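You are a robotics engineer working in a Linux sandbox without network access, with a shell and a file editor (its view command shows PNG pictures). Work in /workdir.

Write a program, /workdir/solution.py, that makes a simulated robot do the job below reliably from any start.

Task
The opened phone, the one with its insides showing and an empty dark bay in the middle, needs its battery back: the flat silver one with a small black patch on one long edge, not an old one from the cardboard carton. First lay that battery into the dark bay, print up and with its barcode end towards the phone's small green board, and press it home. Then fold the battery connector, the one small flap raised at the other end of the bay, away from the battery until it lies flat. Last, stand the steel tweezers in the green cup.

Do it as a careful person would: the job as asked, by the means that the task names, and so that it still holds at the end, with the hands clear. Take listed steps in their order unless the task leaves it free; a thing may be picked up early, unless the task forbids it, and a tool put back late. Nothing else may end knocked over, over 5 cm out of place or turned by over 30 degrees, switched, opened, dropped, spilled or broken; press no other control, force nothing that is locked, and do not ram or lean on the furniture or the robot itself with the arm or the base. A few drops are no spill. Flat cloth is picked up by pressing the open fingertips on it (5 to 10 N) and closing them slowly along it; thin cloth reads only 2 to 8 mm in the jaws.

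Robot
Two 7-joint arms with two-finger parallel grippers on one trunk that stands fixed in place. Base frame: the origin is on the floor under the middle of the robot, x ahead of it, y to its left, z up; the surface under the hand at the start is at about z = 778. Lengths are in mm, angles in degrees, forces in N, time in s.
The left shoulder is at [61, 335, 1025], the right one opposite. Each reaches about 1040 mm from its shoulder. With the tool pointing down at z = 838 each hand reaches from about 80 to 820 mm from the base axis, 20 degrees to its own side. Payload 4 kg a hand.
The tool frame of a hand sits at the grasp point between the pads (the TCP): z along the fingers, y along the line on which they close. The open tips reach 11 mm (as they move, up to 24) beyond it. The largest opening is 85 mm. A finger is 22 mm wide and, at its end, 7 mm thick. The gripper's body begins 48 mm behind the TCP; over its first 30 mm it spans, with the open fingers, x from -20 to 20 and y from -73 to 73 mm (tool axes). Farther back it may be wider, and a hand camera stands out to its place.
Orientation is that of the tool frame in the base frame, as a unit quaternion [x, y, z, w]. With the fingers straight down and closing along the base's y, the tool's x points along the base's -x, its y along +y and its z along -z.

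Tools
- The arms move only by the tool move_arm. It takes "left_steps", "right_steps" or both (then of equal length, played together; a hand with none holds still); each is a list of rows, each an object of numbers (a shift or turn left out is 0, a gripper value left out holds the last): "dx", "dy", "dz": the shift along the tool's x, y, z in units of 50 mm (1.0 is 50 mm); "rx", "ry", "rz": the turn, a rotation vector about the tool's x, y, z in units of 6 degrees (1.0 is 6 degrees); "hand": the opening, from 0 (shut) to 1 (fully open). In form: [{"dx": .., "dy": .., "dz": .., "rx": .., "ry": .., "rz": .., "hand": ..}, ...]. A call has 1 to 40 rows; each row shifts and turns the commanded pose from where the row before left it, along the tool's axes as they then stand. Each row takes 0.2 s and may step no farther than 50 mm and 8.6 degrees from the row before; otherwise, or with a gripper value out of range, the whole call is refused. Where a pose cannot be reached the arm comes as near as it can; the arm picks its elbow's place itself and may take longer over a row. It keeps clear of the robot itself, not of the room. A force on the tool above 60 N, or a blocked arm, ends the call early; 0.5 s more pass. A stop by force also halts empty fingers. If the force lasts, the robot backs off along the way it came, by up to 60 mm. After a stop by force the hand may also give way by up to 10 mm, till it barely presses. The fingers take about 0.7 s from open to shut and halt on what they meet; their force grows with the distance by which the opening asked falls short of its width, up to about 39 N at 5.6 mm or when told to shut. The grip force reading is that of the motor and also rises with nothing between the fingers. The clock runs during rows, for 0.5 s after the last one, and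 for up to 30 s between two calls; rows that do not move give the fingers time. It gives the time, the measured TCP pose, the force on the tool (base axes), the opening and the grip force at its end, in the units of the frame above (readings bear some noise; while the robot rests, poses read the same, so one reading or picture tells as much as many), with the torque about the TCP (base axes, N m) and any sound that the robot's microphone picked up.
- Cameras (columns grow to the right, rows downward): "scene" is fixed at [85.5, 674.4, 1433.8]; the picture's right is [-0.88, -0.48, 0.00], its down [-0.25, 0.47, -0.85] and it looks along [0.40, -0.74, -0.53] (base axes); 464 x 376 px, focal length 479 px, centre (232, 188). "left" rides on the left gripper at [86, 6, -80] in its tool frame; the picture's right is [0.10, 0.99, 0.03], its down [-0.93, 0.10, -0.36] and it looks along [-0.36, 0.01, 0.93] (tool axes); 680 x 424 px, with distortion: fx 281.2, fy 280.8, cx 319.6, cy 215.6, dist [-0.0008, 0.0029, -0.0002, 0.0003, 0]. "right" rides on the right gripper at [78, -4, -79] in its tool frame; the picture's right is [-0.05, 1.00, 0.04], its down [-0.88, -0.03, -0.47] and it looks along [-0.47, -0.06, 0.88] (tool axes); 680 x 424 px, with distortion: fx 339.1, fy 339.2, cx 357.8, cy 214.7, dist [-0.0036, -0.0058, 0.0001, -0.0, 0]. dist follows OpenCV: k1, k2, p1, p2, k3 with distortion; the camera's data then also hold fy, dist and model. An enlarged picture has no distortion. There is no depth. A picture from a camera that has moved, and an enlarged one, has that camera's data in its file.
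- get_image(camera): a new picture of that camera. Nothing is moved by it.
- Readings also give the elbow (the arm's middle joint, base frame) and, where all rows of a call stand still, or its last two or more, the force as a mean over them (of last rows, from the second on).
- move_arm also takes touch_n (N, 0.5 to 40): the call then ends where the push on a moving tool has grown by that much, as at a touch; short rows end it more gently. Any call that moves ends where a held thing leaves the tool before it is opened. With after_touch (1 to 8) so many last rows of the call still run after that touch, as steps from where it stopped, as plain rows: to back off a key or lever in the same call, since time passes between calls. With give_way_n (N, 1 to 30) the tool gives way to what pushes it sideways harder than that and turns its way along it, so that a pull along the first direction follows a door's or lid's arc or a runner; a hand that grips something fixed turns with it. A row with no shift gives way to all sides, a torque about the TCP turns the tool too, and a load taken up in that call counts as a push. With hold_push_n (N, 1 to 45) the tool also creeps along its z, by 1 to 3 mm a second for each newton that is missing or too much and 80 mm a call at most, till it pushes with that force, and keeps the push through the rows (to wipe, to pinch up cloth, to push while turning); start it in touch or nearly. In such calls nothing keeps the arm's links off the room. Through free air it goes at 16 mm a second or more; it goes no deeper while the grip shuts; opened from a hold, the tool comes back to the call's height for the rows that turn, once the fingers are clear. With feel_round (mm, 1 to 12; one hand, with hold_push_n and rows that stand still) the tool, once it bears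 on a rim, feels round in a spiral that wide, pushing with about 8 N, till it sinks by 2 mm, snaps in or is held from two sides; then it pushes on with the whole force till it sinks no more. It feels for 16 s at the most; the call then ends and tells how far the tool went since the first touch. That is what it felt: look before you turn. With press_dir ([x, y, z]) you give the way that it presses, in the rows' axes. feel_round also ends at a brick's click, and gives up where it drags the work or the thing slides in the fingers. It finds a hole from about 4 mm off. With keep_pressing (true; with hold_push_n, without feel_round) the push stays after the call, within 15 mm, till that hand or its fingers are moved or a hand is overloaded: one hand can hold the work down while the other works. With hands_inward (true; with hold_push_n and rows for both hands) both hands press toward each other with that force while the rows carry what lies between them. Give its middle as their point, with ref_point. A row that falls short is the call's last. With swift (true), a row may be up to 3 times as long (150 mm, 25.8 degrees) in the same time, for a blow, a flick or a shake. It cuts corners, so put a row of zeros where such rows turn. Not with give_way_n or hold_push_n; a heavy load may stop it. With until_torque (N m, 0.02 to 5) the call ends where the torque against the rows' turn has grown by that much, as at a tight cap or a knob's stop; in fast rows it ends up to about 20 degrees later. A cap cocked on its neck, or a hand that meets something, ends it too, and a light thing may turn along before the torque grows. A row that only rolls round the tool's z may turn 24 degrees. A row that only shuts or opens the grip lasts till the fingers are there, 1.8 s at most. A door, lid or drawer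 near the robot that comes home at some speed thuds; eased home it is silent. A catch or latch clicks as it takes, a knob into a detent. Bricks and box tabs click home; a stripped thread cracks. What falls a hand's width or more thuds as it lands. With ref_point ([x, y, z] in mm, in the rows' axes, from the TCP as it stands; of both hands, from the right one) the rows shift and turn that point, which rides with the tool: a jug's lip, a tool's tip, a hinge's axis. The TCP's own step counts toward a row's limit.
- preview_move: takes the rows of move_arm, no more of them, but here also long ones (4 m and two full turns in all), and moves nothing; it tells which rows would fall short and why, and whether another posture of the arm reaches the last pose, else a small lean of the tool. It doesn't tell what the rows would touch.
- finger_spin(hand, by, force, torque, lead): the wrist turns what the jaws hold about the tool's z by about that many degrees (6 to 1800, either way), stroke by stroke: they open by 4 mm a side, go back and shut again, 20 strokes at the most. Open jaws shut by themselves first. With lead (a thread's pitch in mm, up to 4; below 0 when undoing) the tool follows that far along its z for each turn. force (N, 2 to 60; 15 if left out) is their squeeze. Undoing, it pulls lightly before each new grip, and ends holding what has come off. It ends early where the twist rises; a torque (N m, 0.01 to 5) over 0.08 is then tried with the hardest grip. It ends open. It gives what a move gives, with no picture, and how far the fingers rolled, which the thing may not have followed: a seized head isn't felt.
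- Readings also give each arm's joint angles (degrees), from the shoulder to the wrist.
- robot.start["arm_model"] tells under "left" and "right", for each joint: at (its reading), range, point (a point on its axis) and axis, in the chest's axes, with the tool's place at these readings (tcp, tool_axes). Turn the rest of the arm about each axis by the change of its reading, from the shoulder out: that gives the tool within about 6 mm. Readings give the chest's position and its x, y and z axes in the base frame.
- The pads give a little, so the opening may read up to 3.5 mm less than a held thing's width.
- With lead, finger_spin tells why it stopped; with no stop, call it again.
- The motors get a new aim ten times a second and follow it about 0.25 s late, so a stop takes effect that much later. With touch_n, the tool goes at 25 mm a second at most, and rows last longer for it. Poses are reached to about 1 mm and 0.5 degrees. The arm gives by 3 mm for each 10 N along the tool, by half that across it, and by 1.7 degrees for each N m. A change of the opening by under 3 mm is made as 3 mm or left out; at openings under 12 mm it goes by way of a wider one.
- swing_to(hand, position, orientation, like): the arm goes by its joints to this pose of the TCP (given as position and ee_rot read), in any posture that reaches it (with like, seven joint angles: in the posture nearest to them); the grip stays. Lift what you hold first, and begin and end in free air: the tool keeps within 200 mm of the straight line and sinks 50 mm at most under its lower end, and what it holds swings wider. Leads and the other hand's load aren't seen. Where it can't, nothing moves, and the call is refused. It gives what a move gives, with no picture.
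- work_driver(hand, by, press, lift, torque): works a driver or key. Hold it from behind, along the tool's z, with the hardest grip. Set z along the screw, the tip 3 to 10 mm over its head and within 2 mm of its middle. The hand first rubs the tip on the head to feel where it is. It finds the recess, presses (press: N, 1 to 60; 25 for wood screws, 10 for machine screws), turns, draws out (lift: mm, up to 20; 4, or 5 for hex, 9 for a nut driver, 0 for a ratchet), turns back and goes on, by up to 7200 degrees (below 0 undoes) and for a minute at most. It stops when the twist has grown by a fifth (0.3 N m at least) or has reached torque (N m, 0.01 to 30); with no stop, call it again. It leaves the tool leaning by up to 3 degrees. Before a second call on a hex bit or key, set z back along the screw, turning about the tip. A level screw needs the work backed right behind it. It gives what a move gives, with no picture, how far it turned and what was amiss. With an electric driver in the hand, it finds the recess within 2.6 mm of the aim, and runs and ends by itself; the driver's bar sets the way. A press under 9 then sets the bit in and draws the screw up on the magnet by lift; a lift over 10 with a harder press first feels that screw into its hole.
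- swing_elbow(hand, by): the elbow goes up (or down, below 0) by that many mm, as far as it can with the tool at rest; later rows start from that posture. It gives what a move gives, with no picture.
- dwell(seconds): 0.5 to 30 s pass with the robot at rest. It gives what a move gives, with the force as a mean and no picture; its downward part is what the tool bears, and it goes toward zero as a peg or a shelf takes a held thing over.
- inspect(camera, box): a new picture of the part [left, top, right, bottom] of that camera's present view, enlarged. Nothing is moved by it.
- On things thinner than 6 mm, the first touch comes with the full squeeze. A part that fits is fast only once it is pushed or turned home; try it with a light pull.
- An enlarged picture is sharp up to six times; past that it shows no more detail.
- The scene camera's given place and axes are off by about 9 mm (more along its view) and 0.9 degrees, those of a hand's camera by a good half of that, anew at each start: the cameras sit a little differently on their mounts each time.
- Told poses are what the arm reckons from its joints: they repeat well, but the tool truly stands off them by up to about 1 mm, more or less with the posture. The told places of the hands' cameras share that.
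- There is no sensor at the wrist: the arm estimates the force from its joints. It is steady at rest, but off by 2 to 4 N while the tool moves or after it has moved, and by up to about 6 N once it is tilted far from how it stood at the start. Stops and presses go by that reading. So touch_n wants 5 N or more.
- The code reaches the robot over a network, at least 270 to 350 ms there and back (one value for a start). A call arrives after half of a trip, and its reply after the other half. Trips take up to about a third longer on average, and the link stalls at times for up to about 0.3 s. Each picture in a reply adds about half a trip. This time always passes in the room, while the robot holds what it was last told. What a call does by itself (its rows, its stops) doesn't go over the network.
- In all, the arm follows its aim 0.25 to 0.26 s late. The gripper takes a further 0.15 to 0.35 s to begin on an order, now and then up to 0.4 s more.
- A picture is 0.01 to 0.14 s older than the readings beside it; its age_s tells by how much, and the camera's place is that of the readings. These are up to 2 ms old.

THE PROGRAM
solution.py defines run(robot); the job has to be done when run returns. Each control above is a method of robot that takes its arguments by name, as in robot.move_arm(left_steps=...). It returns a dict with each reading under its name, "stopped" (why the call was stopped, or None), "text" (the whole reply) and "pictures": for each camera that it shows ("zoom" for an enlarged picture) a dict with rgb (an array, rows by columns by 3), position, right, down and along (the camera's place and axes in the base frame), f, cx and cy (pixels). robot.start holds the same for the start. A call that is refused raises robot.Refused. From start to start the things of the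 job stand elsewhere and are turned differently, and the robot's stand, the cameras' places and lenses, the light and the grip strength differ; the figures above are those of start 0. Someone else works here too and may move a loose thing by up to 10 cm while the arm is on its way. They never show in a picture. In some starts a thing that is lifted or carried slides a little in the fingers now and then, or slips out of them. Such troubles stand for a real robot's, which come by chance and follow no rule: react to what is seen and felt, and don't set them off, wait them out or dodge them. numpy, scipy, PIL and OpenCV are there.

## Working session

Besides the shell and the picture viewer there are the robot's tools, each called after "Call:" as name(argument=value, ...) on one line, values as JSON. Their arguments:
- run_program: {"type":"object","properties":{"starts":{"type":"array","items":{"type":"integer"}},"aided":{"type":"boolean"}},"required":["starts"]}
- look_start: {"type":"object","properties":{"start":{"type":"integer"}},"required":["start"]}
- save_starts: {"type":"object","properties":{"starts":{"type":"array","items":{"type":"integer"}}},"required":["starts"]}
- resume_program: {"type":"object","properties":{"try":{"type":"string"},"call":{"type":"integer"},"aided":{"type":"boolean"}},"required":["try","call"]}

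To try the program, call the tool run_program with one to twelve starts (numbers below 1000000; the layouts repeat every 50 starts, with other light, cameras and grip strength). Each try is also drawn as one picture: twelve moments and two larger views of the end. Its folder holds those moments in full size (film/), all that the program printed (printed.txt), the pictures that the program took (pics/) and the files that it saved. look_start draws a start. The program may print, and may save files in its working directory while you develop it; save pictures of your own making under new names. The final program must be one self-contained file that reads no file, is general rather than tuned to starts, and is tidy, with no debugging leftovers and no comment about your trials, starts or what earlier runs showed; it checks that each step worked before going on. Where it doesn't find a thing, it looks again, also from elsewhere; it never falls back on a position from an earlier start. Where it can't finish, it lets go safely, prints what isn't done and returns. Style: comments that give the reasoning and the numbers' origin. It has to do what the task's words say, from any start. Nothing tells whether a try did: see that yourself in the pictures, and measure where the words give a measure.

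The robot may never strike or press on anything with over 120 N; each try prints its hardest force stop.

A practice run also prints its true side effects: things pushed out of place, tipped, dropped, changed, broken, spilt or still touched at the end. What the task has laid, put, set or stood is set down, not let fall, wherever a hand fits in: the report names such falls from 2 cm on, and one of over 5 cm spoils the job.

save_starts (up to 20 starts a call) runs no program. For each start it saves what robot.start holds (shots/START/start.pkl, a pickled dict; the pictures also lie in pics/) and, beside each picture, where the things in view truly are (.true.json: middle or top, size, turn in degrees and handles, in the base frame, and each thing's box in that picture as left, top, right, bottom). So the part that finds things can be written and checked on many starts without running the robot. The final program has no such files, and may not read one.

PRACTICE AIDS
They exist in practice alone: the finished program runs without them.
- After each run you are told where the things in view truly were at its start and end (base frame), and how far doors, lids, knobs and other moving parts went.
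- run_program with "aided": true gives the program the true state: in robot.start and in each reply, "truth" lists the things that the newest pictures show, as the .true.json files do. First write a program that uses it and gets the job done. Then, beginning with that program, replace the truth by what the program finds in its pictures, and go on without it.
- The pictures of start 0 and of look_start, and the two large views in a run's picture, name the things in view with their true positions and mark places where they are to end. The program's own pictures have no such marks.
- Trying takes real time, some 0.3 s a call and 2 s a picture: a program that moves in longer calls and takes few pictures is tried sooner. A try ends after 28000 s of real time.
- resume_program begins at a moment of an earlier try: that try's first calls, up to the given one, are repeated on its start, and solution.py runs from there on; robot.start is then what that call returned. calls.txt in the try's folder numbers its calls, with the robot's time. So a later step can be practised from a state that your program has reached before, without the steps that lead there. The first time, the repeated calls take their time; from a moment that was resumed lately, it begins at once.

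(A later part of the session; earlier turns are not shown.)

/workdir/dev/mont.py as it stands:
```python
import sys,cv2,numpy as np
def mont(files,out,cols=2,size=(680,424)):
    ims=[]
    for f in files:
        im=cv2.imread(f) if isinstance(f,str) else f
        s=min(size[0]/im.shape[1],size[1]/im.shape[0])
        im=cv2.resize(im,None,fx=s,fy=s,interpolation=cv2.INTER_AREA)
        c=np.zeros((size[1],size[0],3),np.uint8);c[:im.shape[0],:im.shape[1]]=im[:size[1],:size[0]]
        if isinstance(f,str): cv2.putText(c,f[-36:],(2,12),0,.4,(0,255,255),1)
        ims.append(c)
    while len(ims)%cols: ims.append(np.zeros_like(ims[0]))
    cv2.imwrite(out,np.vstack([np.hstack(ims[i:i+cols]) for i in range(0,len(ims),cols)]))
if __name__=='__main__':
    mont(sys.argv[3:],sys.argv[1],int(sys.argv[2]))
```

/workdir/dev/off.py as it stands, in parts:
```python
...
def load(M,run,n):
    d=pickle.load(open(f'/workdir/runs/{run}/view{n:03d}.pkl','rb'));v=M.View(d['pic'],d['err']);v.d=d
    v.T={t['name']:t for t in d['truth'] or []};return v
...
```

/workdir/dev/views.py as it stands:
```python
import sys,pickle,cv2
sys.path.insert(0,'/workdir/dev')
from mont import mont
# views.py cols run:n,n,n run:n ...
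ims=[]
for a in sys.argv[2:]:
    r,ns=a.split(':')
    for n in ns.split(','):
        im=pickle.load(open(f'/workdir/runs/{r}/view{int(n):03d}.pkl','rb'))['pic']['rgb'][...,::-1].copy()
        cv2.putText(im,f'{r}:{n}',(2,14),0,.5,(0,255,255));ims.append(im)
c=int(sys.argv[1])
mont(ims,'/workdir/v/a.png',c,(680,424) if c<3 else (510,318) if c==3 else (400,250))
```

```bash
cd /workdir; dev/lg 020_start17 190 | grep -n -i "left the\|SETBACK\|==" ; dev/lg 020_start17 190 | sed -n '/== stand_tweezers 0/,$p' | head -70; ls runs/020_start17 | head -30
```

```text
2:== calibrate 0
21:== lay_battery 0
26:== pick_battery <458.52 -8.36 784.67 y96.51 t0.08> {'along': 0}
38:== place_battery <0.32 0.00 14.68 y-179.69 t0.08>
40:#36 r t71 [457.9, 80.4, 816.3] F [0.1, -0.7, -0.3] g 56.70 0.00 stopped in row 23 (right hand): the held thing left the tool; the commanded pose is now the measured one
41:SETBACK a move was cut short: stopped in row 23 (right hand): the held thing left the tool; the commanded pose is now the measured one
42:== let_go
45:== lay_battery 1
50:== pick_battery <455.85 83.09 790.32 y-160.40 t0.08> {'along': 0}
62:== place_battery <-0.28 0.00 14.79 y-179.67 t0.24>
75:== seat_misses <456.66 98.93 791.02 y-85.24 t0.17>
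88:== seat_misses <456.63 98.50 790.82 y-85.24 t0.14>
97:== seat_misses <456.27 98.00 786.53 y-85.31 t0.23>
99:== seat_misses <456.27 98.00 786.53 y-85.31 t0.23>
101:== press_battery 0
105:== press (16, 24, 32, 40) snap
113:== seat_misses <455.90 98.34 786.60 y-85.27 t0.14>
115:== fold_connector 0
119:== press (6, 10, 14, 18) click
127:== stand_tweezers 0
135:== pick_tweezers <442.53 -75.23 779.27 y23.50 t0.00> False 36 0
149:== put_in_cup [920.19 140.26 776.27] [-94.84 0. 23.28]
== stand_tweezers 0
#89 r t162 [600.7, -69.5, 1049.5] F [0.9, -0.4, -3.6] g 85.30 0.10
#90 r t163 [600.7, -69.5, 1049.5] F [1.0, -0.5, -3.6] g 85.30 0.00
find_cup view91 -> [920.19 140.26 776.27]
#92 r t166 [439.7, 30.8, 1028.9] F [0.9, 0.3, -0.9] g 85.30 0.00
#93 r t167 [440.2, 30.2, 1029.1] F [0.9, 0.3, -0.8] g 85.30 0.10
match_tweezers view94 <440.00 30.00 779.27 y0.00 t0.00> -> [(0.85, <446.97 -74.17 779.27 y24.00 t0.00>), (0.46, <380.54 -117.02 779.27 y-84.00 t0.00>), (0.39, <352.30 213.84 779.27 y96.00 t0
match_tweezers view95 <446.97 -74.17 779.27 y24.00 t0.00> -> [(0.93, <442.53 -75.23 779.27 y23.50 t0.00>)]
== pick_tweezers <442.53 -75.23 779.27 y23.50 t0.00> False 36 0
#96 r t178 [506.9, -47.3, 889.9] F [-1.6, -0.2, -1.5] g 40.50 0.10
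#97 r t180 [507.0, -47.0, 884.2] F [-0.2, 0.7, -0.2] g 40.50 0.00
match_tweezers view98 <442.53 -75.23 779.27 y23.50 t0.00> -> [(0.95, <439.95 -72.81 779.27 y21.75 t0.00>)]
#99 r t184 [472.4, -59.4, 834.7] F [-0.7, 0.2, -0.9] g 40.50 0.10
match_tweezers view100 <439.95 -72.81 779.27 y21.75 t0.00> -> [(0.91, <439.73 -72.26 779.27 y21.50 t0.00>)]
#101 r t186 [473.8, -58.9, 823.1] F [-0.9, -1.1, 0.9] g 12.40 0.10
#102 r t189 [473.1, -59.5, 804.0] F [-0.2, 0.5, -0.2] g 12.40 0.30 stopped in row 11 (right hand): TOUCH's li
#103 r t191 [473.3, -59.2, 804.0] F [-0.4, -0.3, -0.8] g 12.40 0.10 stopped in row 4 (right hand): TOUCH's lin
#104 r t192 [473.3, -59.0, 804.9] F [-0.6, -1.0, -1.8] g 12.40 0.20
#105 r t194 [473.3, -59.0, 804.8] F [-0.6, -0.9, -1.8] g 3.20 40.20
TRUTH steel tweezers [501.0, -48.0, 784.0] -> [502.0, -48.0, 869.0] 19.00 1
#106 r t196 [473.6, -59.4, 889.9] F [0.4, 1.8, -1.2] g 3.20 39.40
= pick_tweezers [-94.84 0. 23.28]
== put_in_cup [920.19 140.26 776.27] [-94.84 0. 23.28]
TRUTH steel tweezers [502.0, -48.0, 869.0] -> [575.0, -28.0, 879.0] -113.00 2
#107 r t202 [583.9, 1.2, 899.8] F [-1.5, -0.6, -0.3] g 3.20 39.50
#108 r t206 [797.7, 72.8, 946.4] F [1.2, 1.0, 1.3] g 3.20 40.10
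find_cup view109 -> [921.96 138.99 776.27]
find_cup view-1 -> [930.78 128.92 776.27]
#111 r t210 [916.9, 137.3, 968.7] F [0.9, 0.7, -3.4] g 3.20 39.60
find_cup view-1 -> [931.08 128.63 776.27]
#113 r t216 [918.8, 137.8, 878.8] F [1.8, 1.8, -1.2] g 3.20 39.60 stopped in row 22 (right hand): TOUCH's li
#114 r t218 [918.2, 137.8, 879.2] F [1.2, 2.0, -4.6] g 45.60 0.10
#115 r t220 [863.9, 108.0, 915.0] F [0.4, 2.0, -3.5] g 45.60 0.00
= put_in_cup [921.96 138.99 776.27]
TRUTH steel tweezers [575.0, -28.0, 879.0] -> [936.0, 138.0, 838.0] -157.00 60
#116 r t227 [600.3, -69.3, 1049.5] F [0.4, 1.1, -1.8] g 45.60 0.20
#117 r t229 [600.3, -69.1, 1049.4] F [0.5, 1.1, -2.0] g 85.30 0.00
find_cup view118 -> [918.96 138.08 776.27]
find_cup view119 -> [918.63 137.11 776.27]
cup_is_empty view119 -> False
calls.txt
film
film.png
log.txt
pics
printed.txt
solution.py
view007.pkl
view008.pkl
view010.pkl
view012.pkl
view014.pkl
view016.pkl
view018.pkl
view020.pkl
view022.pkl
view025.pkl
view026.pkl
view028.pkl
view030.pkl
view041.pkl
view042.pkl
view044.pkl
view046.pkl
view054.pkl
view055.pkl
view058.pkl
view068.pkl
view072.pkl
view080.pkl
```

```bash
cd /workdir; cat runs/020_start17/printed.txt | tail -20; python3 dev/views.py 2 020_start17:119,100 020_start15:100 020_start14:102 2>&1 | tail -1; ls runs/020_start15 | tr '\n' ' '; ls runs/020_start8 | tr '\n' ' '
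```

```text
setback: a move was cut short: stopped in row 23 (right hand): the held thing left the tool; the commanded pose is now the measured one
FileNotFoundError: [Errno 2] No such file or directory: '/workdir/runs/020_start15/view100.pkl'
calls.txt film film.png log.txt pics printed.txt solution.py view007.pkl view008.pkl view010.pkl view012.pkl view014.pkl view016.pkl view018.pkl view020.pkl view022.pkl view025.pkl view026.pkl view028.pkl view030.pkl view038.pkl view039.pkl view042.pkl view053.pkl view058.pkl view062.pkl view070.pkl view078.pkl view081.pkl view084.pkl view085.pkl view088.pkl view090.pkl view099.pkl view108.pkl view109.pkl calls.txt film film.png log.txt pics printed.txt solution.py view007.pkl view008.pkl view010.pkl view012.pkl view014.pkl view016.pkl view018.pkl view020.pkl view022.pkl view025.pkl view026.pkl view028.pkl view030.pkl view041.pkl view042.pkl view044.pkl view046.pkl view053.pkl view054.pkl view057.pkl view058.pkl view062.pkl view070.pkl view078.pkl view081.pkl view084.pkl view085.pkl view088.pkl view090.pkl view099.pkl view108.pkl view109.pkl 
```

View /workdir/runs/020_start17/film.png

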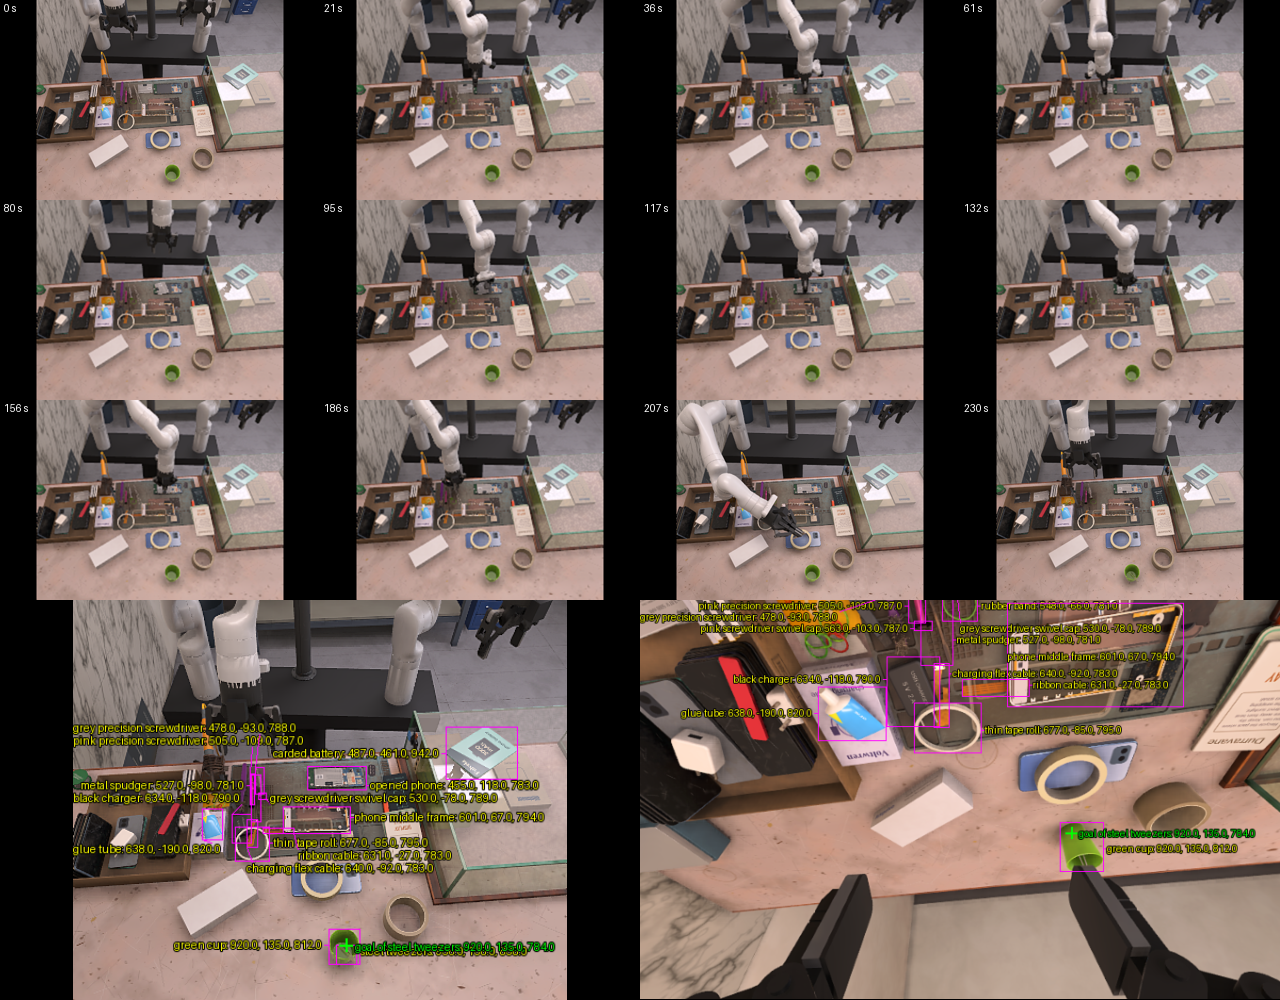

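```bash
cd /workdir; python3 dev/views.py 2 020_start17:119,100 020_start15:90 020_start14:102 020_start8:90,109
```

```text
(no output)
```

View /workdir/v/a.png

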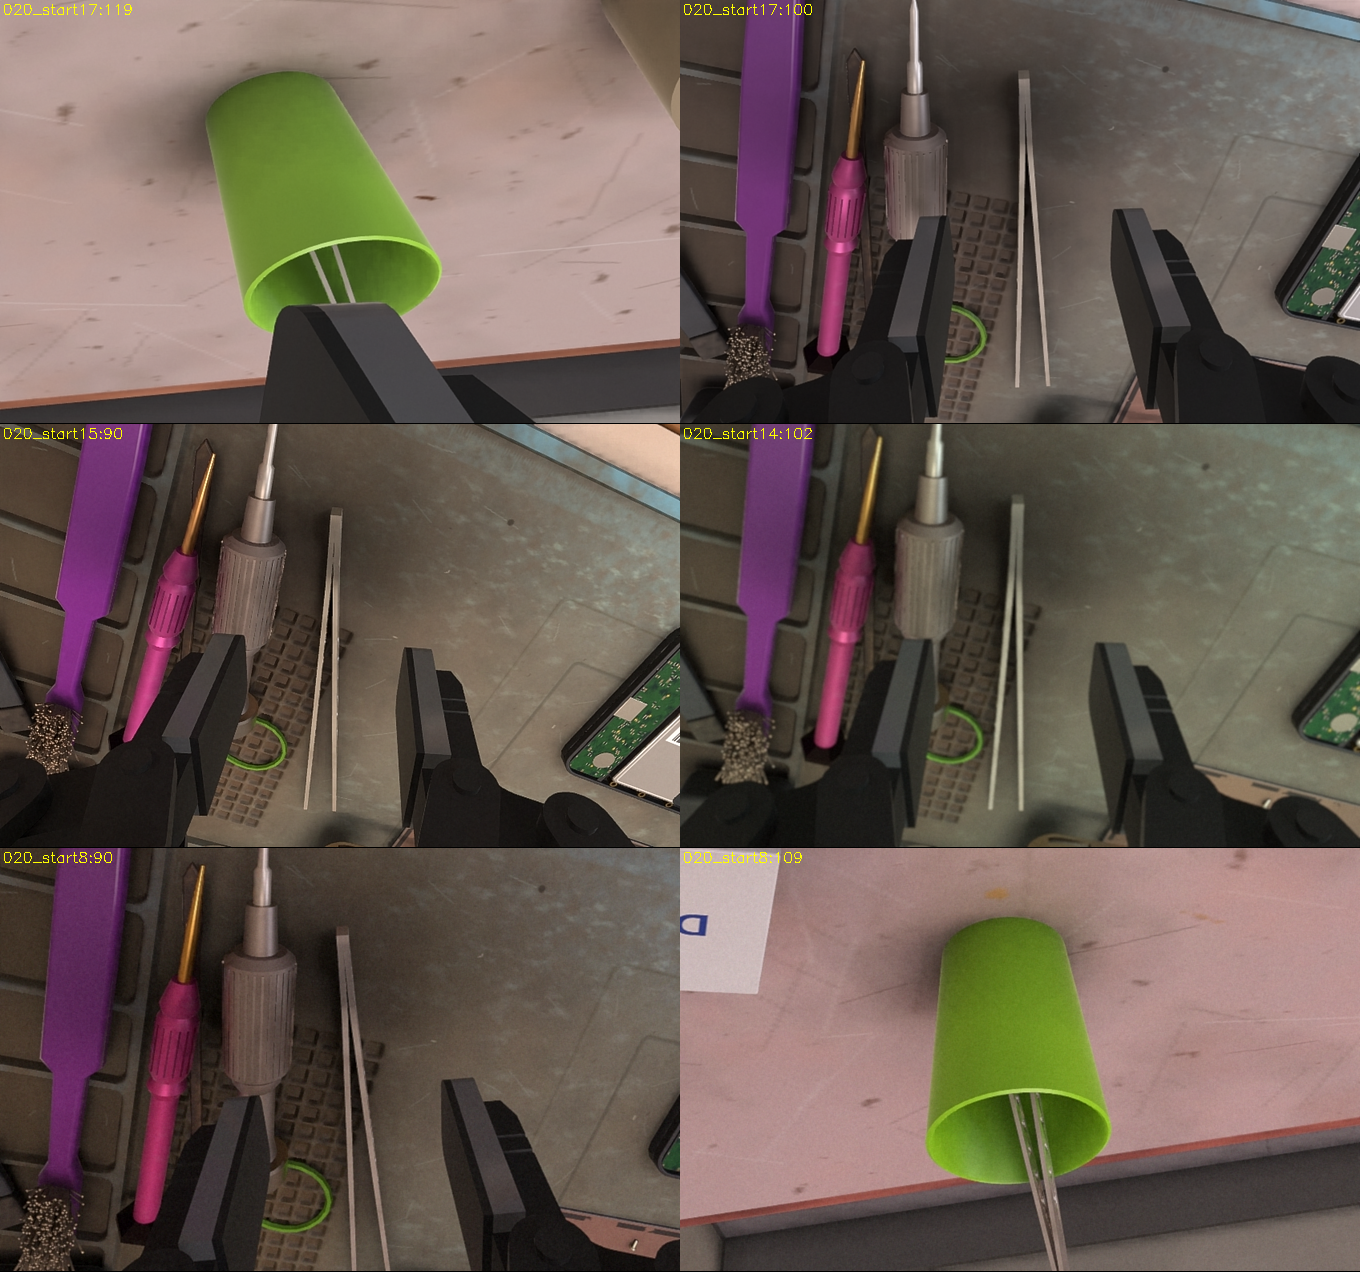

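```bash
cd /workdir; cat > /tmp/t.py <<'E'
import pickle,glob,numpy as np
for r in sorted(glob.glob('runs/020_*'))+sorted(glob.glob('runs/015_*'))+sorted(glob.glob('runs/019_*'))+sorted(glob.glob('runs/013_*')):
    T={};out=[]
    for f in sorted(glob.glob(r+'/view*.pkl')):
        for t in pickle.load(open(f,'rb'))['truth'] or []:
            o=T.get(t['name']);T[t['name']]=t
            if o and t['name'] not in('phone battery','steel tweezers','steel tweezers leg') and 'centre' in t and 'connector' not in t['name']:
                d=np.linalg.norm(np.subtract(o['centre'],t['centre']))
                if d>2.5 or abs((o.get('tilt') or 0)-(t.get('tilt') or 0))>5: out.append(f"{t['name']}@{f[-7:-4]} {d:.0f}mm tilt {o.get('tilt')}->{t.get('tilt')}")
    print(r[5:],out)
E
python3 /tmp/t.py | cut -c1-400
```

```text
020_start10 ['tiny screw@014 16mm tilt 77->80', 'tiny screw@014 5mm tilt 80->80', 'tiny screw@014 8mm tilt 80->78', 'tiny screw@014 12mm tilt 78->79', 'tiny screw@014 30mm tilt 79->78', 'tiny screw@014 27mm tilt 78->78', 'tiny screw@014 10mm tilt 78->77', 'tiny screw@014 5mm tilt 77->77', 'tiny screw@014 20mm tilt 77->78', 'tiny screw@016 21mm tilt 78->77', 'tiny screw@038 16mm tilt 77->80', 'tiny
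020_start12 ['tiny screw@014 16mm tilt 77->80', 'tiny screw@014 6mm tilt 80->80', 'tiny screw@014 9mm tilt 80->78', 'tiny screw@014 18mm tilt 78->78', 'tiny screw@014 30mm tilt 78->79', 'tiny screw@014 4mm tilt 79->78', 'tiny screw@014 10mm tilt 78->77', 'tiny screw@016 26mm tilt 77->77', 'tiny screw@018 33mm tilt 77->79', 'tiny screw@018 9mm tilt 79->78', 'tiny screw@028 26mm tilt 78->80', 'tiny 
020_start13 ['tiny screw@010 17mm tilt 77->80', 'tiny screw@010 17mm tilt 80->79', 'tiny screw@010 20mm tilt 79->80', 'tiny screw@010 9mm tilt 80->78', 'tiny screw@010 9mm tilt 78->78', 'tiny screw@010 12mm tilt 78->78', 'tiny screw@010 5mm tilt 78->77', 'tiny screw@010 11mm tilt 77->77', 'tiny screw@010 9mm tilt 77->79', 'tiny screw@010 14mm tilt 79->77', 'tiny screw@012 27mm tilt 77->77', 'tiny 
020_start14 ['tiny screw@010 16mm tilt 77->80', 'tiny screw@010 18mm tilt 80->79', 'tiny screw@010 21mm tilt 79->80', 'tiny screw@010 9mm tilt 80->78', 'tiny screw@010 10mm tilt 78->78', 'tiny screw@010 11mm tilt 78->78', 'tiny screw@010 6mm tilt 78->77', 'tiny screw@010 11mm tilt 77->77', 'tiny screw@010 5mm tilt 77->77', 'tiny screw@010 15mm tilt 77->79', 'tiny screw@012 39mm tilt 79->77', 'tiny
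020_start15 ['tiny screw@010 16mm tilt 77->80', 'tiny screw@012 16mm tilt 80->77', 'tiny screw@012 16mm tilt 77->80', 'tiny screw@012 17mm tilt 80->79', 'tiny screw@014 33mm tilt 79->77', 'tiny screw@014 16mm tilt 77->80', 'tiny screw@014 5mm tilt 80->80', 'tiny screw@014 8mm tilt 80->78', 'tiny screw@014 17mm tilt 78->78', 'tiny screw@014 27mm tilt 78->78', 'tiny screw@014 10mm tilt 78->77', 'tin
020_start16 ['tiny screw@014 16mm tilt 77->80', 'tiny screw@014 5mm tilt 80->80', 'tiny screw@014 9mm tilt 80->78', 'tiny screw@014 11mm tilt 78->79', 'tiny screw@014 30mm tilt 79->78', 'tiny screw@014 27mm tilt 78->78', 'tiny screw@014 10mm tilt 78->77', 'tiny screw@016 26mm tilt 77->77', 'tiny screw@037 16mm tilt 77->80', 'tiny screw@037 5mm tilt 80->80', 'tiny screw@037 9mm tilt 80->78', 'tiny 
020_start17 ['tiny screw@014 17mm tilt 77->80', 'tiny screw@014 5mm tilt 80->80', 'tiny screw@014 9mm tilt 80->78', 'tiny screw@014 12mm tilt 78->79', 'tiny screw@014 30mm tilt 79->78', 'tiny screw@014 27mm tilt 78->78', 'tiny screw@014 5mm tilt 78->77', 'tiny screw@016 30mm tilt 77->77', 'tiny screw@018 16mm tilt 77->78', 'tiny screw@018 6mm tilt 78->78', 'tiny screw@054 22mm tilt 78->77', 'tiny 
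020_start8 ['tiny screw@012 16mm tilt 77->80', 'tiny screw@014 16mm tilt 80->77', 'tiny screw@014 16mm tilt 77->80', 'tiny screw@014 5mm tilt 80->80', 'tiny screw@014 8mm tilt 80->78', 'tiny screw@014 12mm tilt 78->79', 'tiny screw@014 29mm tilt 79->78', 'tiny screw@014 27mm tilt 78->78', 'tiny screw@014 6mm tilt 78->77', 'tiny screw@014 5mm tilt 77->77', 'tiny screw@014 16mm tilt 77->77', 'tiny s
015_start0 ['tiny screw@013 17mm tilt 79->80', 'tiny screw@013 17mm tilt 80->77', 'tiny screw@013 43mm tilt 77->78', 'tiny screw@013 5mm tilt 78->77', 'tiny screw@013 7mm tilt 77->78', 'tiny screw@013 9mm tilt 78->78', 'tiny screw@013 9mm tilt 78->80', 'tiny screw@013 24mm tilt 80->79', 'tiny screw@013 9mm tilt 79->77', 'tiny screw@036 30mm tilt 77->77', 'tiny screw@036 16mm tilt 77->80', 'tiny sc
015_start10 ['tiny screw@008 9mm tilt 78->79', 'tiny screw@008 6mm tilt 79->77', 'tiny screw@008 7mm tilt 77->78', 'tiny screw@008 7mm tilt 78->79', 'tiny screw@008 5mm tilt 79->79', 'tiny screw@008 12mm tilt 79->78', 'tiny screw@008 7mm tilt 78->80', 'tiny screw@009 26mm tilt 80->78', 'tiny screw@009 9mm tilt 78->79', 'tiny screw@009 6mm tilt 79->77', 'tiny screw@009 7mm tilt 77->78', 'tiny screw
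015_start2 ['tiny screw@013 16mm tilt 77->78', 'tiny screw@013 6mm tilt 78->78', 'tiny screw@087 22mm tilt 78->77', 'tiny screw@087 16mm tilt 77->80', 'tiny screw@087 5mm tilt 80->80', 'tiny screw@087 9mm tilt 80->78', 'tiny screw@087 18mm tilt 78->78', 'tiny screw@087 18mm tilt 78->77', 'tiny screw@106 27mm tilt 77->77', 'tiny screw@106 16mm tilt 77->80', 'tiny screw@106 5mm tilt 80->80', 'tiny s
015_start3 ['tiny screw@013 17mm tilt 79->80', 'tiny screw@013 16mm tilt 80->77', 'tiny screw@013 38mm tilt 77->77', 'tiny screw@013 6mm tilt 77->78', 'tiny screw@013 10mm tilt 78->78', 'tiny screw@013 9mm tilt 78->80', 'tiny screw@013 25mm tilt 80->79', 'tiny screw@013 10mm tilt 79->77', 'tiny screw@013 6mm tilt 77->79', 'tiny screw@019 27mm tilt 79->78', 'tiny screw@036 16mm tilt 78->77', 'tiny 
015_start5 ['tiny screw@013 16mm tilt 77->80', 'tiny screw@013 7mm tilt 80->78', 'tiny screw@013 9mm tilt 78->80', 'tiny screw@013 11mm tilt 80->77', 'tiny screw@013 18mm tilt 77->78', 'tiny screw@013 12mm tilt 78->80', 'tiny screw@017 24mm tilt 80->77', 'tiny screw@037 16mm tilt 77->80', 'tiny screw@037 5mm tilt 80->80', 'tiny screw@037 9mm tilt 80->78', 'tiny screw@037 19mm tilt 78->78', 'tiny s
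015_start6 ['tiny screw@011 16mm tilt 77->80', 'tiny screw@011 5mm tilt 80->80', 'tiny screw@011 8mm tilt 80->78', 'tiny screw@013 22mm tilt 78->77', 'tiny screw@015 16mm tilt 77->80', 'tiny screw@015 18mm tilt 80->79', 'tiny screw@017 18mm tilt 79->80', 'tiny screw@036 16mm tilt 80->77', 'tiny screw@036 16mm tilt 77->78', 'tiny screw@036 6mm tilt 78->78', 'tiny screw@107 21mm tilt 78->77', 'tiny 
015_start7 ['tiny screw@013 33mm tilt 77->79', 'tiny screw@013 18mm tilt 79->80', 'tiny screw@013 15mm tilt 80->77', 'tiny screw@013 31mm tilt 77->78', 'tiny screw@013 9mm tilt 78->78', 'tiny screw@013 9mm tilt 78->80', 'tiny screw@013 15mm tilt 80->77', 'tiny screw@013 6mm tilt 77->79', 'tiny screw@013 10mm tilt 79->77', 'tiny screw@013 18mm tilt 77->78', 'tiny screw@015 16mm tilt 78->77', 'tiny 
015_start8 ['tiny screw@008 16mm tilt 77->80', 'tiny screw@008 5mm tilt 80->80', 'tiny screw@008 8mm tilt 80->78', 'tiny screw@008 12mm tilt 78->79', 'tiny screw@008 29mm tilt 79->78', 'tiny screw@008 27mm tilt 78->78', 'tiny screw@008 6mm tilt 78->77', 'tiny screw@008 5mm tilt 77->77', 'tiny screw@008 16mm tilt 77->77', 'tiny screw@010 38mm tilt 77->77', 'tiny screw@010 16mm tilt 77->80', 'tiny s
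019_start11 ['tiny screw@014 16mm tilt 80->77', 'tiny screw@014 32mm tilt 77->78', 'tiny screw@014 10mm tilt 78->78', 'tiny screw@014 9mm tilt 78->80', 'tiny screw@014 15mm tilt 80->77', 'tiny screw@014 5mm tilt 77->77', 'tiny screw@014 6mm tilt 77->78', 'tiny screw@014 22mm tilt 78->78', 'tiny screw@014 11mm tilt 78->80', 'tiny screw@014 6mm tilt 80->78', 'tiny screw@016 21mm tilt 78->77', 'tiny 
019_start14 ['tiny screw@010 16mm tilt 77->80', 'tiny screw@010 18mm tilt 80->79', 'tiny screw@012 33mm tilt 79->77', 'tiny screw@012 16mm tilt 77->80', 'tiny screw@012 27mm tilt 80->78', 'tiny screw@014 27mm tilt 78->80', 'tiny screw@014 16mm tilt 80->77', 'tiny screw@014 23mm tilt 77->78', 'tiny screw@014 9mm tilt 78->80', 'tiny screw@014 15mm tilt 80->77', 'tiny screw@014 5mm tilt 77->77', 'tin
019_start3 ['tiny screw@014 17mm tilt 79->80', 'tiny screw@014 16mm tilt 80->77', 'tiny screw@014 38mm tilt 77->77', 'tiny screw@014 6mm tilt 77->78', 'tiny screw@014 10mm tilt 78->78', 'tiny screw@014 9mm tilt 78->80', 'tiny screw@014 25mm tilt 80->79', 'tiny screw@014 10mm tilt 79->77', 'tiny screw@014 6mm tilt 77->79', 'tiny screw@020 27mm tilt 79->78', 'tiny screw@029 30mm tilt 78->79', 'tiny 
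013_start0 ['tiny screw@015 17mm tilt 79->80', 'tiny screw@015 17mm tilt 80->77', 'tiny screw@015 43mm tilt 77->78', 'tiny screw@015 5mm tilt 78->77', 'tiny screw@015 7mm tilt 77->78', 'tiny screw@015 9mm tilt 78->78', 'tiny screw@015 9mm tilt 78->80', 'tiny screw@036 16mm tilt 80->77', 'tiny screw@036 16mm tilt 77->80', 'tiny screw@068 21mm tilt 80->79', 'tiny screw@068 9mm tilt 79->78', 'tiny sc
013_start1 ['tiny screw@007 33mm tilt 77->79', 'tiny screw@009 33mm tilt 79->77', 'tiny screw@009 16mm tilt 77->80', 'tiny screw@009 17mm tilt 80->79', 'tiny screw@009 20mm tilt 79->80', 'tiny screw@009 9mm tilt 80->78', 'tiny screw@009 21mm tilt 78->78', 'tiny screw@009 12mm tilt 78->78', 'tiny screw@009 7mm tilt 78->77', 'tiny screw@011 38mm tilt 77->77', 'tiny screw@011 16mm tilt 77->80', 'tiny
013_start2 ['tiny screw@013 16mm tilt 77->80', 'tiny screw@013 16mm tilt 80->78', 'tiny screw@013 11mm tilt 78->80', 'tiny screw@015 15mm tilt 80->77', 'tiny screw@015 16mm tilt 77->78', 'tiny screw@017 16mm tilt 78->77', 'tiny screw@026 16mm tilt 77->80', 'tiny screw@026 5mm tilt 80->80', 'tiny screw@026 9mm tilt 80->78', 'tiny screw@026 18mm tilt 78->78', 'tiny screw@026 31mm tilt 78->79', 'tiny
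013_start3 ['tiny screw@015 17mm tilt 79->80', 'tiny screw@015 16mm tilt 80->77', 'tiny screw@015 32mm tilt 77->78', 'tiny screw@015 10mm tilt 78->78', 'tiny screw@015 9mm tilt 78->80', 'tiny screw@015 25mm tilt 80->79', 'tiny screw@015 10mm tilt 79->77', 'tiny screw@015 6mm tilt 77->79', 'tiny screw@015 9mm tilt 79->77', 'tiny screw@017 18mm tilt 77->78', 'tiny screw@017 6mm tilt 78->78', 'tiny s
013_start5 ['tiny screw@015 16mm tilt 77->80', 'tiny screw@015 7mm tilt 80->78', 'tiny screw@015 9mm tilt 78->80', 'tiny screw@037 16mm tilt 80->77', 'tiny screw@037 16mm tilt 77->80', 'tiny screw@037 5mm tilt 80->80', 'tiny screw@037 9mm tilt 80->78', 'tiny screw@037 19mm tilt 78->78', 'tiny screw@037 18mm tilt 78->77', 'tiny screw@037 14mm tilt 77->78', 'tiny screw@037 6mm tilt 78->80', 'tiny sc
013_start6 ['tiny screw@011 16mm tilt 77->80', 'tiny screw@011 5mm tilt 80->80', 'tiny screw@011 8mm tilt 80->78', 'tiny screw@013 22mm tilt 78->77', 'tiny screw@013 16mm tilt 77->80', 'tiny screw@013 18mm tilt 80->79', 'tiny screw@015 33mm tilt 79->77', 'tiny screw@037 16mm tilt 77->78', 'tiny screw@037 6mm tilt 78->78', 'tiny screw@141 21mm tilt 78->77', 'tiny screw@143 22mm tilt 77->78', 'tiny 
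```

```bash
cd /workdir; sed -i "s/('phone battery',/('tiny screw','phone battery',/" /tmp/t.py; sed -i 's/for t in pickle.load(open(f,.rb.))\[.truth.\] or \[\]:/L=pickle.load(open(f,"rb"))["truth"] or [];names=[t["name"] for t in L]\n        for t in [t for t in L if names.count(t["name"])==1]:/' /tmp/t.py; python3 /tmp/t.py | grep -v '\[\]$' | cut -c1-260
```

```text
020_start14 ['grey screwdriver swivel cap@128 4mm tilt None->None', 'green cup@152 3mm tilt 0->0']
020_start15 ['grey screwdriver swivel cap@099 8mm tilt None->None']
020_start17 ['green cup@118 3mm tilt 0->0']
020_start8 ['grey screwdriver swivel cap@108 8mm tilt None->None']
019_start3 ['phone middle frame@067 10mm tilt 5->6']
013_start0 ['rubber band@193 19mm tilt 0->6']
013_start5 ['opened phone@067 5mm tilt 0->0', 'phone power key@067 4mm tilt None->None', 'main board@067 3mm tilt 0->0', 'phone volume key@067 3mm tilt None->None']
```

Call:
save_starts(starts=[50,51,52,53,54,55,56,57,58,59,1010,1011,1012,1013,1014,70015,70016,70017,70018,70019])

```text
shots/50: start.pkl, pics/000_scene.true.json, pics/000_right.true.json, pics/000_left.true.json
shots/51: start.pkl, pics/000_scene.true.json, pics/000_right.true.json, pics/000_left.true.json
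shots/52: start.pkl, pics/000_scene.true.json, pics/000_right.true.json, pics/000_left.true.json
shots/53: start.pkl, pics/000_scene.true.json, pics/000_right.true.json, pics/000_left.true.json
shots/54: start.pkl, pics/000_scene.true.json, pics/000_right.true.json, pics/000_left.true.json
shots/55: start.pkl, pics/000_scene.true.json, pics/000_right.true.json, pics/000_left.true.json
shots/56: start.pkl, pics/000_scene.true.json, pics/000_right.true.json, pics/000_left.true.json
shots/57: start.pkl, pics/000_scene.true.json, pics/000_right.true.json, pics/000_left.true.json
shots/58: start.pkl, pics/000_scene.true.json, pics/000_right.true.json, pics/000_left.true.json
shots/59: start.pkl, pics/000_scene.true.json, pics/000_right.true.json, pics/000_left.true.json
shots/1010: start.pkl, pics/000_scene.true.json, pics/000_right.true.json, pics/000_left.true.json
shots/1011: start.pkl, pics/000_scene.true.json, pics/000_right.true.json, pics/000_left.true.json
shots/1012: start.pkl, pics/000_scene.true.json, pics/000_right.true.json, pics/000_left.true.json
shots/1013: start.pkl, pics/000_scene.true.json, pics/000_right.true.json, pics/000_left.true.json
shots/1014: start.pkl, pics/000_scene.true.json, pics/000_right.true.json, pics/000_left.true.json
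shots/70015: start.pkl, pics/000_scene.true.json, pics/000_right.true.json, pics/000_left.true.json
shots/70016: start.pkl, pics/000_scene.true.json, pics/000_right.true.json, pics/000_left.true.json
shots/70017: start.pkl, pics/000_scene.true.json, pics/000_right.true.json, pics/000_left.true.json
shots/70018: start.pkl, pics/000_scene.true.json, pics/000_right.true.json, pics/000_left.true.json
shots/70019: start.pkl, pics/000_scene.true.json, pics/000_right.true.json, pics/000_left.true.json
```

```bash
cd /workdir; cat > /tmp/t2.py <<'E'
import json,glob,os
for s in sorted(map(int,os.listdir('shots')),key=lambda s:(s%50,s)):
    T={}
    for c in('scene','right','left'):
        for t in json.load(open(f'shots/{s}/pics/000_{c}.true.json'))['things']:T[t['name']]=t
    print(s,*[f"| {[int(v) for v in t['centre']]} {[int(v) for v in t['size']]} {t['yaw']:.0f} {t.get('tilt')}".replace(', ',',') if (t:=T.get(n)) else '| -' for n in('opened phone','phone battery','steel tweezers','green cup')])
E
python3 /tmp/t2.py
```

```text
0 | [419,134,784] [161,72,6] -87 0 | - | [470,-31,786] [131,7,10] 18 2 | [833,-25,813] [60,58,70] -143 0
50 | [419,135,784] [161,72,6] -87 0 | - | [470,-31,786] [131,7,10] 19 2 | [833,-24,813] [60,58,70] -143 0
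1 | [482,111,782] [161,72,6] -94 0 | - | [512,-61,783] [131,7,10] 13 2 | [935,-36,811] [60,58,70] -77 0
51 | [482,111,782] [161,72,6] -94 0 | - | [512,-61,783] [131,7,10] 13 2 | [935,-36,811] [60,58,70] -77 0
2 | [481,73,793] [161,72,6] -95 0 | - | [504,-92,794] [131,7,10] 24 2 | [893,-180,822] [60,58,70] 105 0
52 | [481,73,793] [161,72,6] -95 0 | - | [504,-92,794] [131,7,10] 24 2 | [893,-180,822] [60,58,70] 105 0
3 | [421,138,788] [161,72,6] -88 0 | - | [466,-28,790] [131,7,10] 25 2 | [918,-107,817] [60,58,70] 163 0
53 | [421,138,788] [161,72,6] -88 0 | - | [466,-28,790] [131,7,10] 25 2 | [918,-107,817] [60,58,70] 163 0
4 | [420,60,779] [161,72,6] -93 0 | - | [443,-110,781] [131,7,10] 8 2 | [862,-46,808] [60,58,70] 19 0
54 | [420,60,779] [161,72,6] -93 0 | - | [443,-110,781] [131,7,10] 8 2 | [862,-46,808] [60,58,70] 19 0
5 | [454,145,777] [161,72,6] -90 0 | - | [495,-27,778] [131,7,10] 16 2 | [981,-18,806] [60,58,70] 68 0
55 | [454,145,777] [161,72,6] -90 0 | - | [495,-27,778] [131,7,10] 16 2 | [981,-18,806] [60,58,70] 68 0
6 | [451,21,794] [161,72,6] -99 0 | - | [467,-148,795] [131,7,10] 10 2 | [786,-193,823] [60,58,70] -46 0
56 | [451,21,794] [161,72,6] -99 0 | [424,-105,793] [79,62,4] -96 0 | [467,-148,795] [131,7,10] 10 2 | [786,-193,823] [60,58,70] -46 0
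7 | [464,66,795] [161,72,6] -89 0 | - | [507,-98,796] [131,7,10] 19 2 | [908,-140,824] [60,58,70] 68 0
57 | [464,66,795] [161,72,6] -89 0 | - | [507,-97,796] [131,7,10] 19 2 | [908,-139,824] [60,58,70] 68 0
8 | [426,99,791] [161,72,6] -85 0 | - | [485,-67,793] [131,7,10] 25 2 | [954,-63,821] [60,58,70] 167 0
58 | [426,99,791] [161,72,6] -85 0 | - | [485,-67,793] [131,7,10] 25 2 | [954,-63,821] [60,58,70] 167 0
9 | [479,91,780] [161,72,6] -95 0 | - | [505,-76,782] [131,7,10] 13 2 | [902,-317,809] [60,58,70] 169 0
59 | [479,91,780] [161,72,6] -95 0 | - | [505,-76,782] [131,7,10] 13 2 | [902,-317,809] [60,58,70] 169 0
10 | [407,154,793] [161,72,6] -89 0 | - | [455,-7,794] [131,7,10] 21 2 | [838,-27,822] [60,58,70] -94 0
1010 | [407,154,793] [161,72,6] -89 0 | - | [455,-7,794] [131,7,10] 21 2 | [838,-27,822] [60,58,70] -94 0
11 | [401,50,791] [161,72,6] -96 0 | - | [433,-123,792] [131,7,10] 8 2 | [825,-272,820] [60,58,70] 83 0
1011 | [401,50,791] [161,72,6] -96 0 | - | [433,-123,792] [131,7,10] 8 2 | [825,-272,820] [60,58,70] 83 0
12 | [329,110,781] [161,72,6] -91 0 | - | [372,-56,783] [131,7,10] 7 2 | [870,-62,811] [60,58,70] -70 0
1012 | [329,110,781] [161,72,6] -91 0 | - | [372,-56,783] [131,7,10] 7 2 | [870,-62,811] [60,58,70] -70 0
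13 | [404,93,788] [161,72,6] -96 0 | - | [430,-82,790] [131,7,10] 9 2 | [804,-94,817] [60,58,70] -161 0
1013 | [404,93,788] [161,72,6] -96 0 | - | [430,-82,790] [131,7,10] 9 2 | [804,-94,817] [60,58,70] -161 0
14 | [400,81,792] [161,72,6] -96 0 | - | [427,-94,794] [131,7,10] 11 2 | [841,-230,821] [60,58,70] 89 0
1014 | [400,81,792] [161,72,6] -96 0 | - | [427,-94,794] [131,7,10] 11 2 | [841,-230,821] [60,58,70] 89 0
15 | [461,89,788] [161,72,6] -87 0 | - | [509,-80,789] [131,7,10] 23 2 | [803,-59,817] [60,58,70] -124 0
70015 | [461,89,788] [161,72,6] -87 0 | - | [508,-80,789] [131,7,10] 23 2 | [802,-59,817] [60,58,70] -124 0
16 | [460,141,786] [161,72,6] -91 0 | - | [500,-23,788] [131,7,10] 18 2 | [913,-165,815] [60,58,70] 20 0
70016 | [460,141,786] [161,72,6] -91 0 | - | [500,-23,788] [131,7,10] 18 2 | [913,-165,815] [60,58,70] 20 0
17 | [455,118,783] [161,72,6] -86 0 | - | [500,-46,784] [131,7,10] 21 2 | [922,137,812] [60,58,70] 124 0
70017 | [455,118,783] [161,72,6] -86 0 | - | [500,-46,784] [131,7,10] 21 2 | [922,137,812] [60,58,70] 124 0
18 | [468,22,794] [161,72,6] -95 0 | - | [488,-152,795] [131,7,10] 15 2 | [873,-177,823] [60,58,70] 87 0
70018 | [468,22,794] [161,72,6] -95 0 | - | [488,-152,795] [131,7,10] 15 2 | [873,-177,823] [60,58,70] 87 0
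19 | [440,117,783] [161,72,6] -93 0 | - | [471,-55,784] [131,7,10] 13 2 | [842,30,812] [60,58,70] -36 0
70019 | [440,117,783] [161,72,6] -93 0 | - | [471,-55,784] [131,7,10] 13 2 | [842,30,812] [60,58,70] -36 0
```

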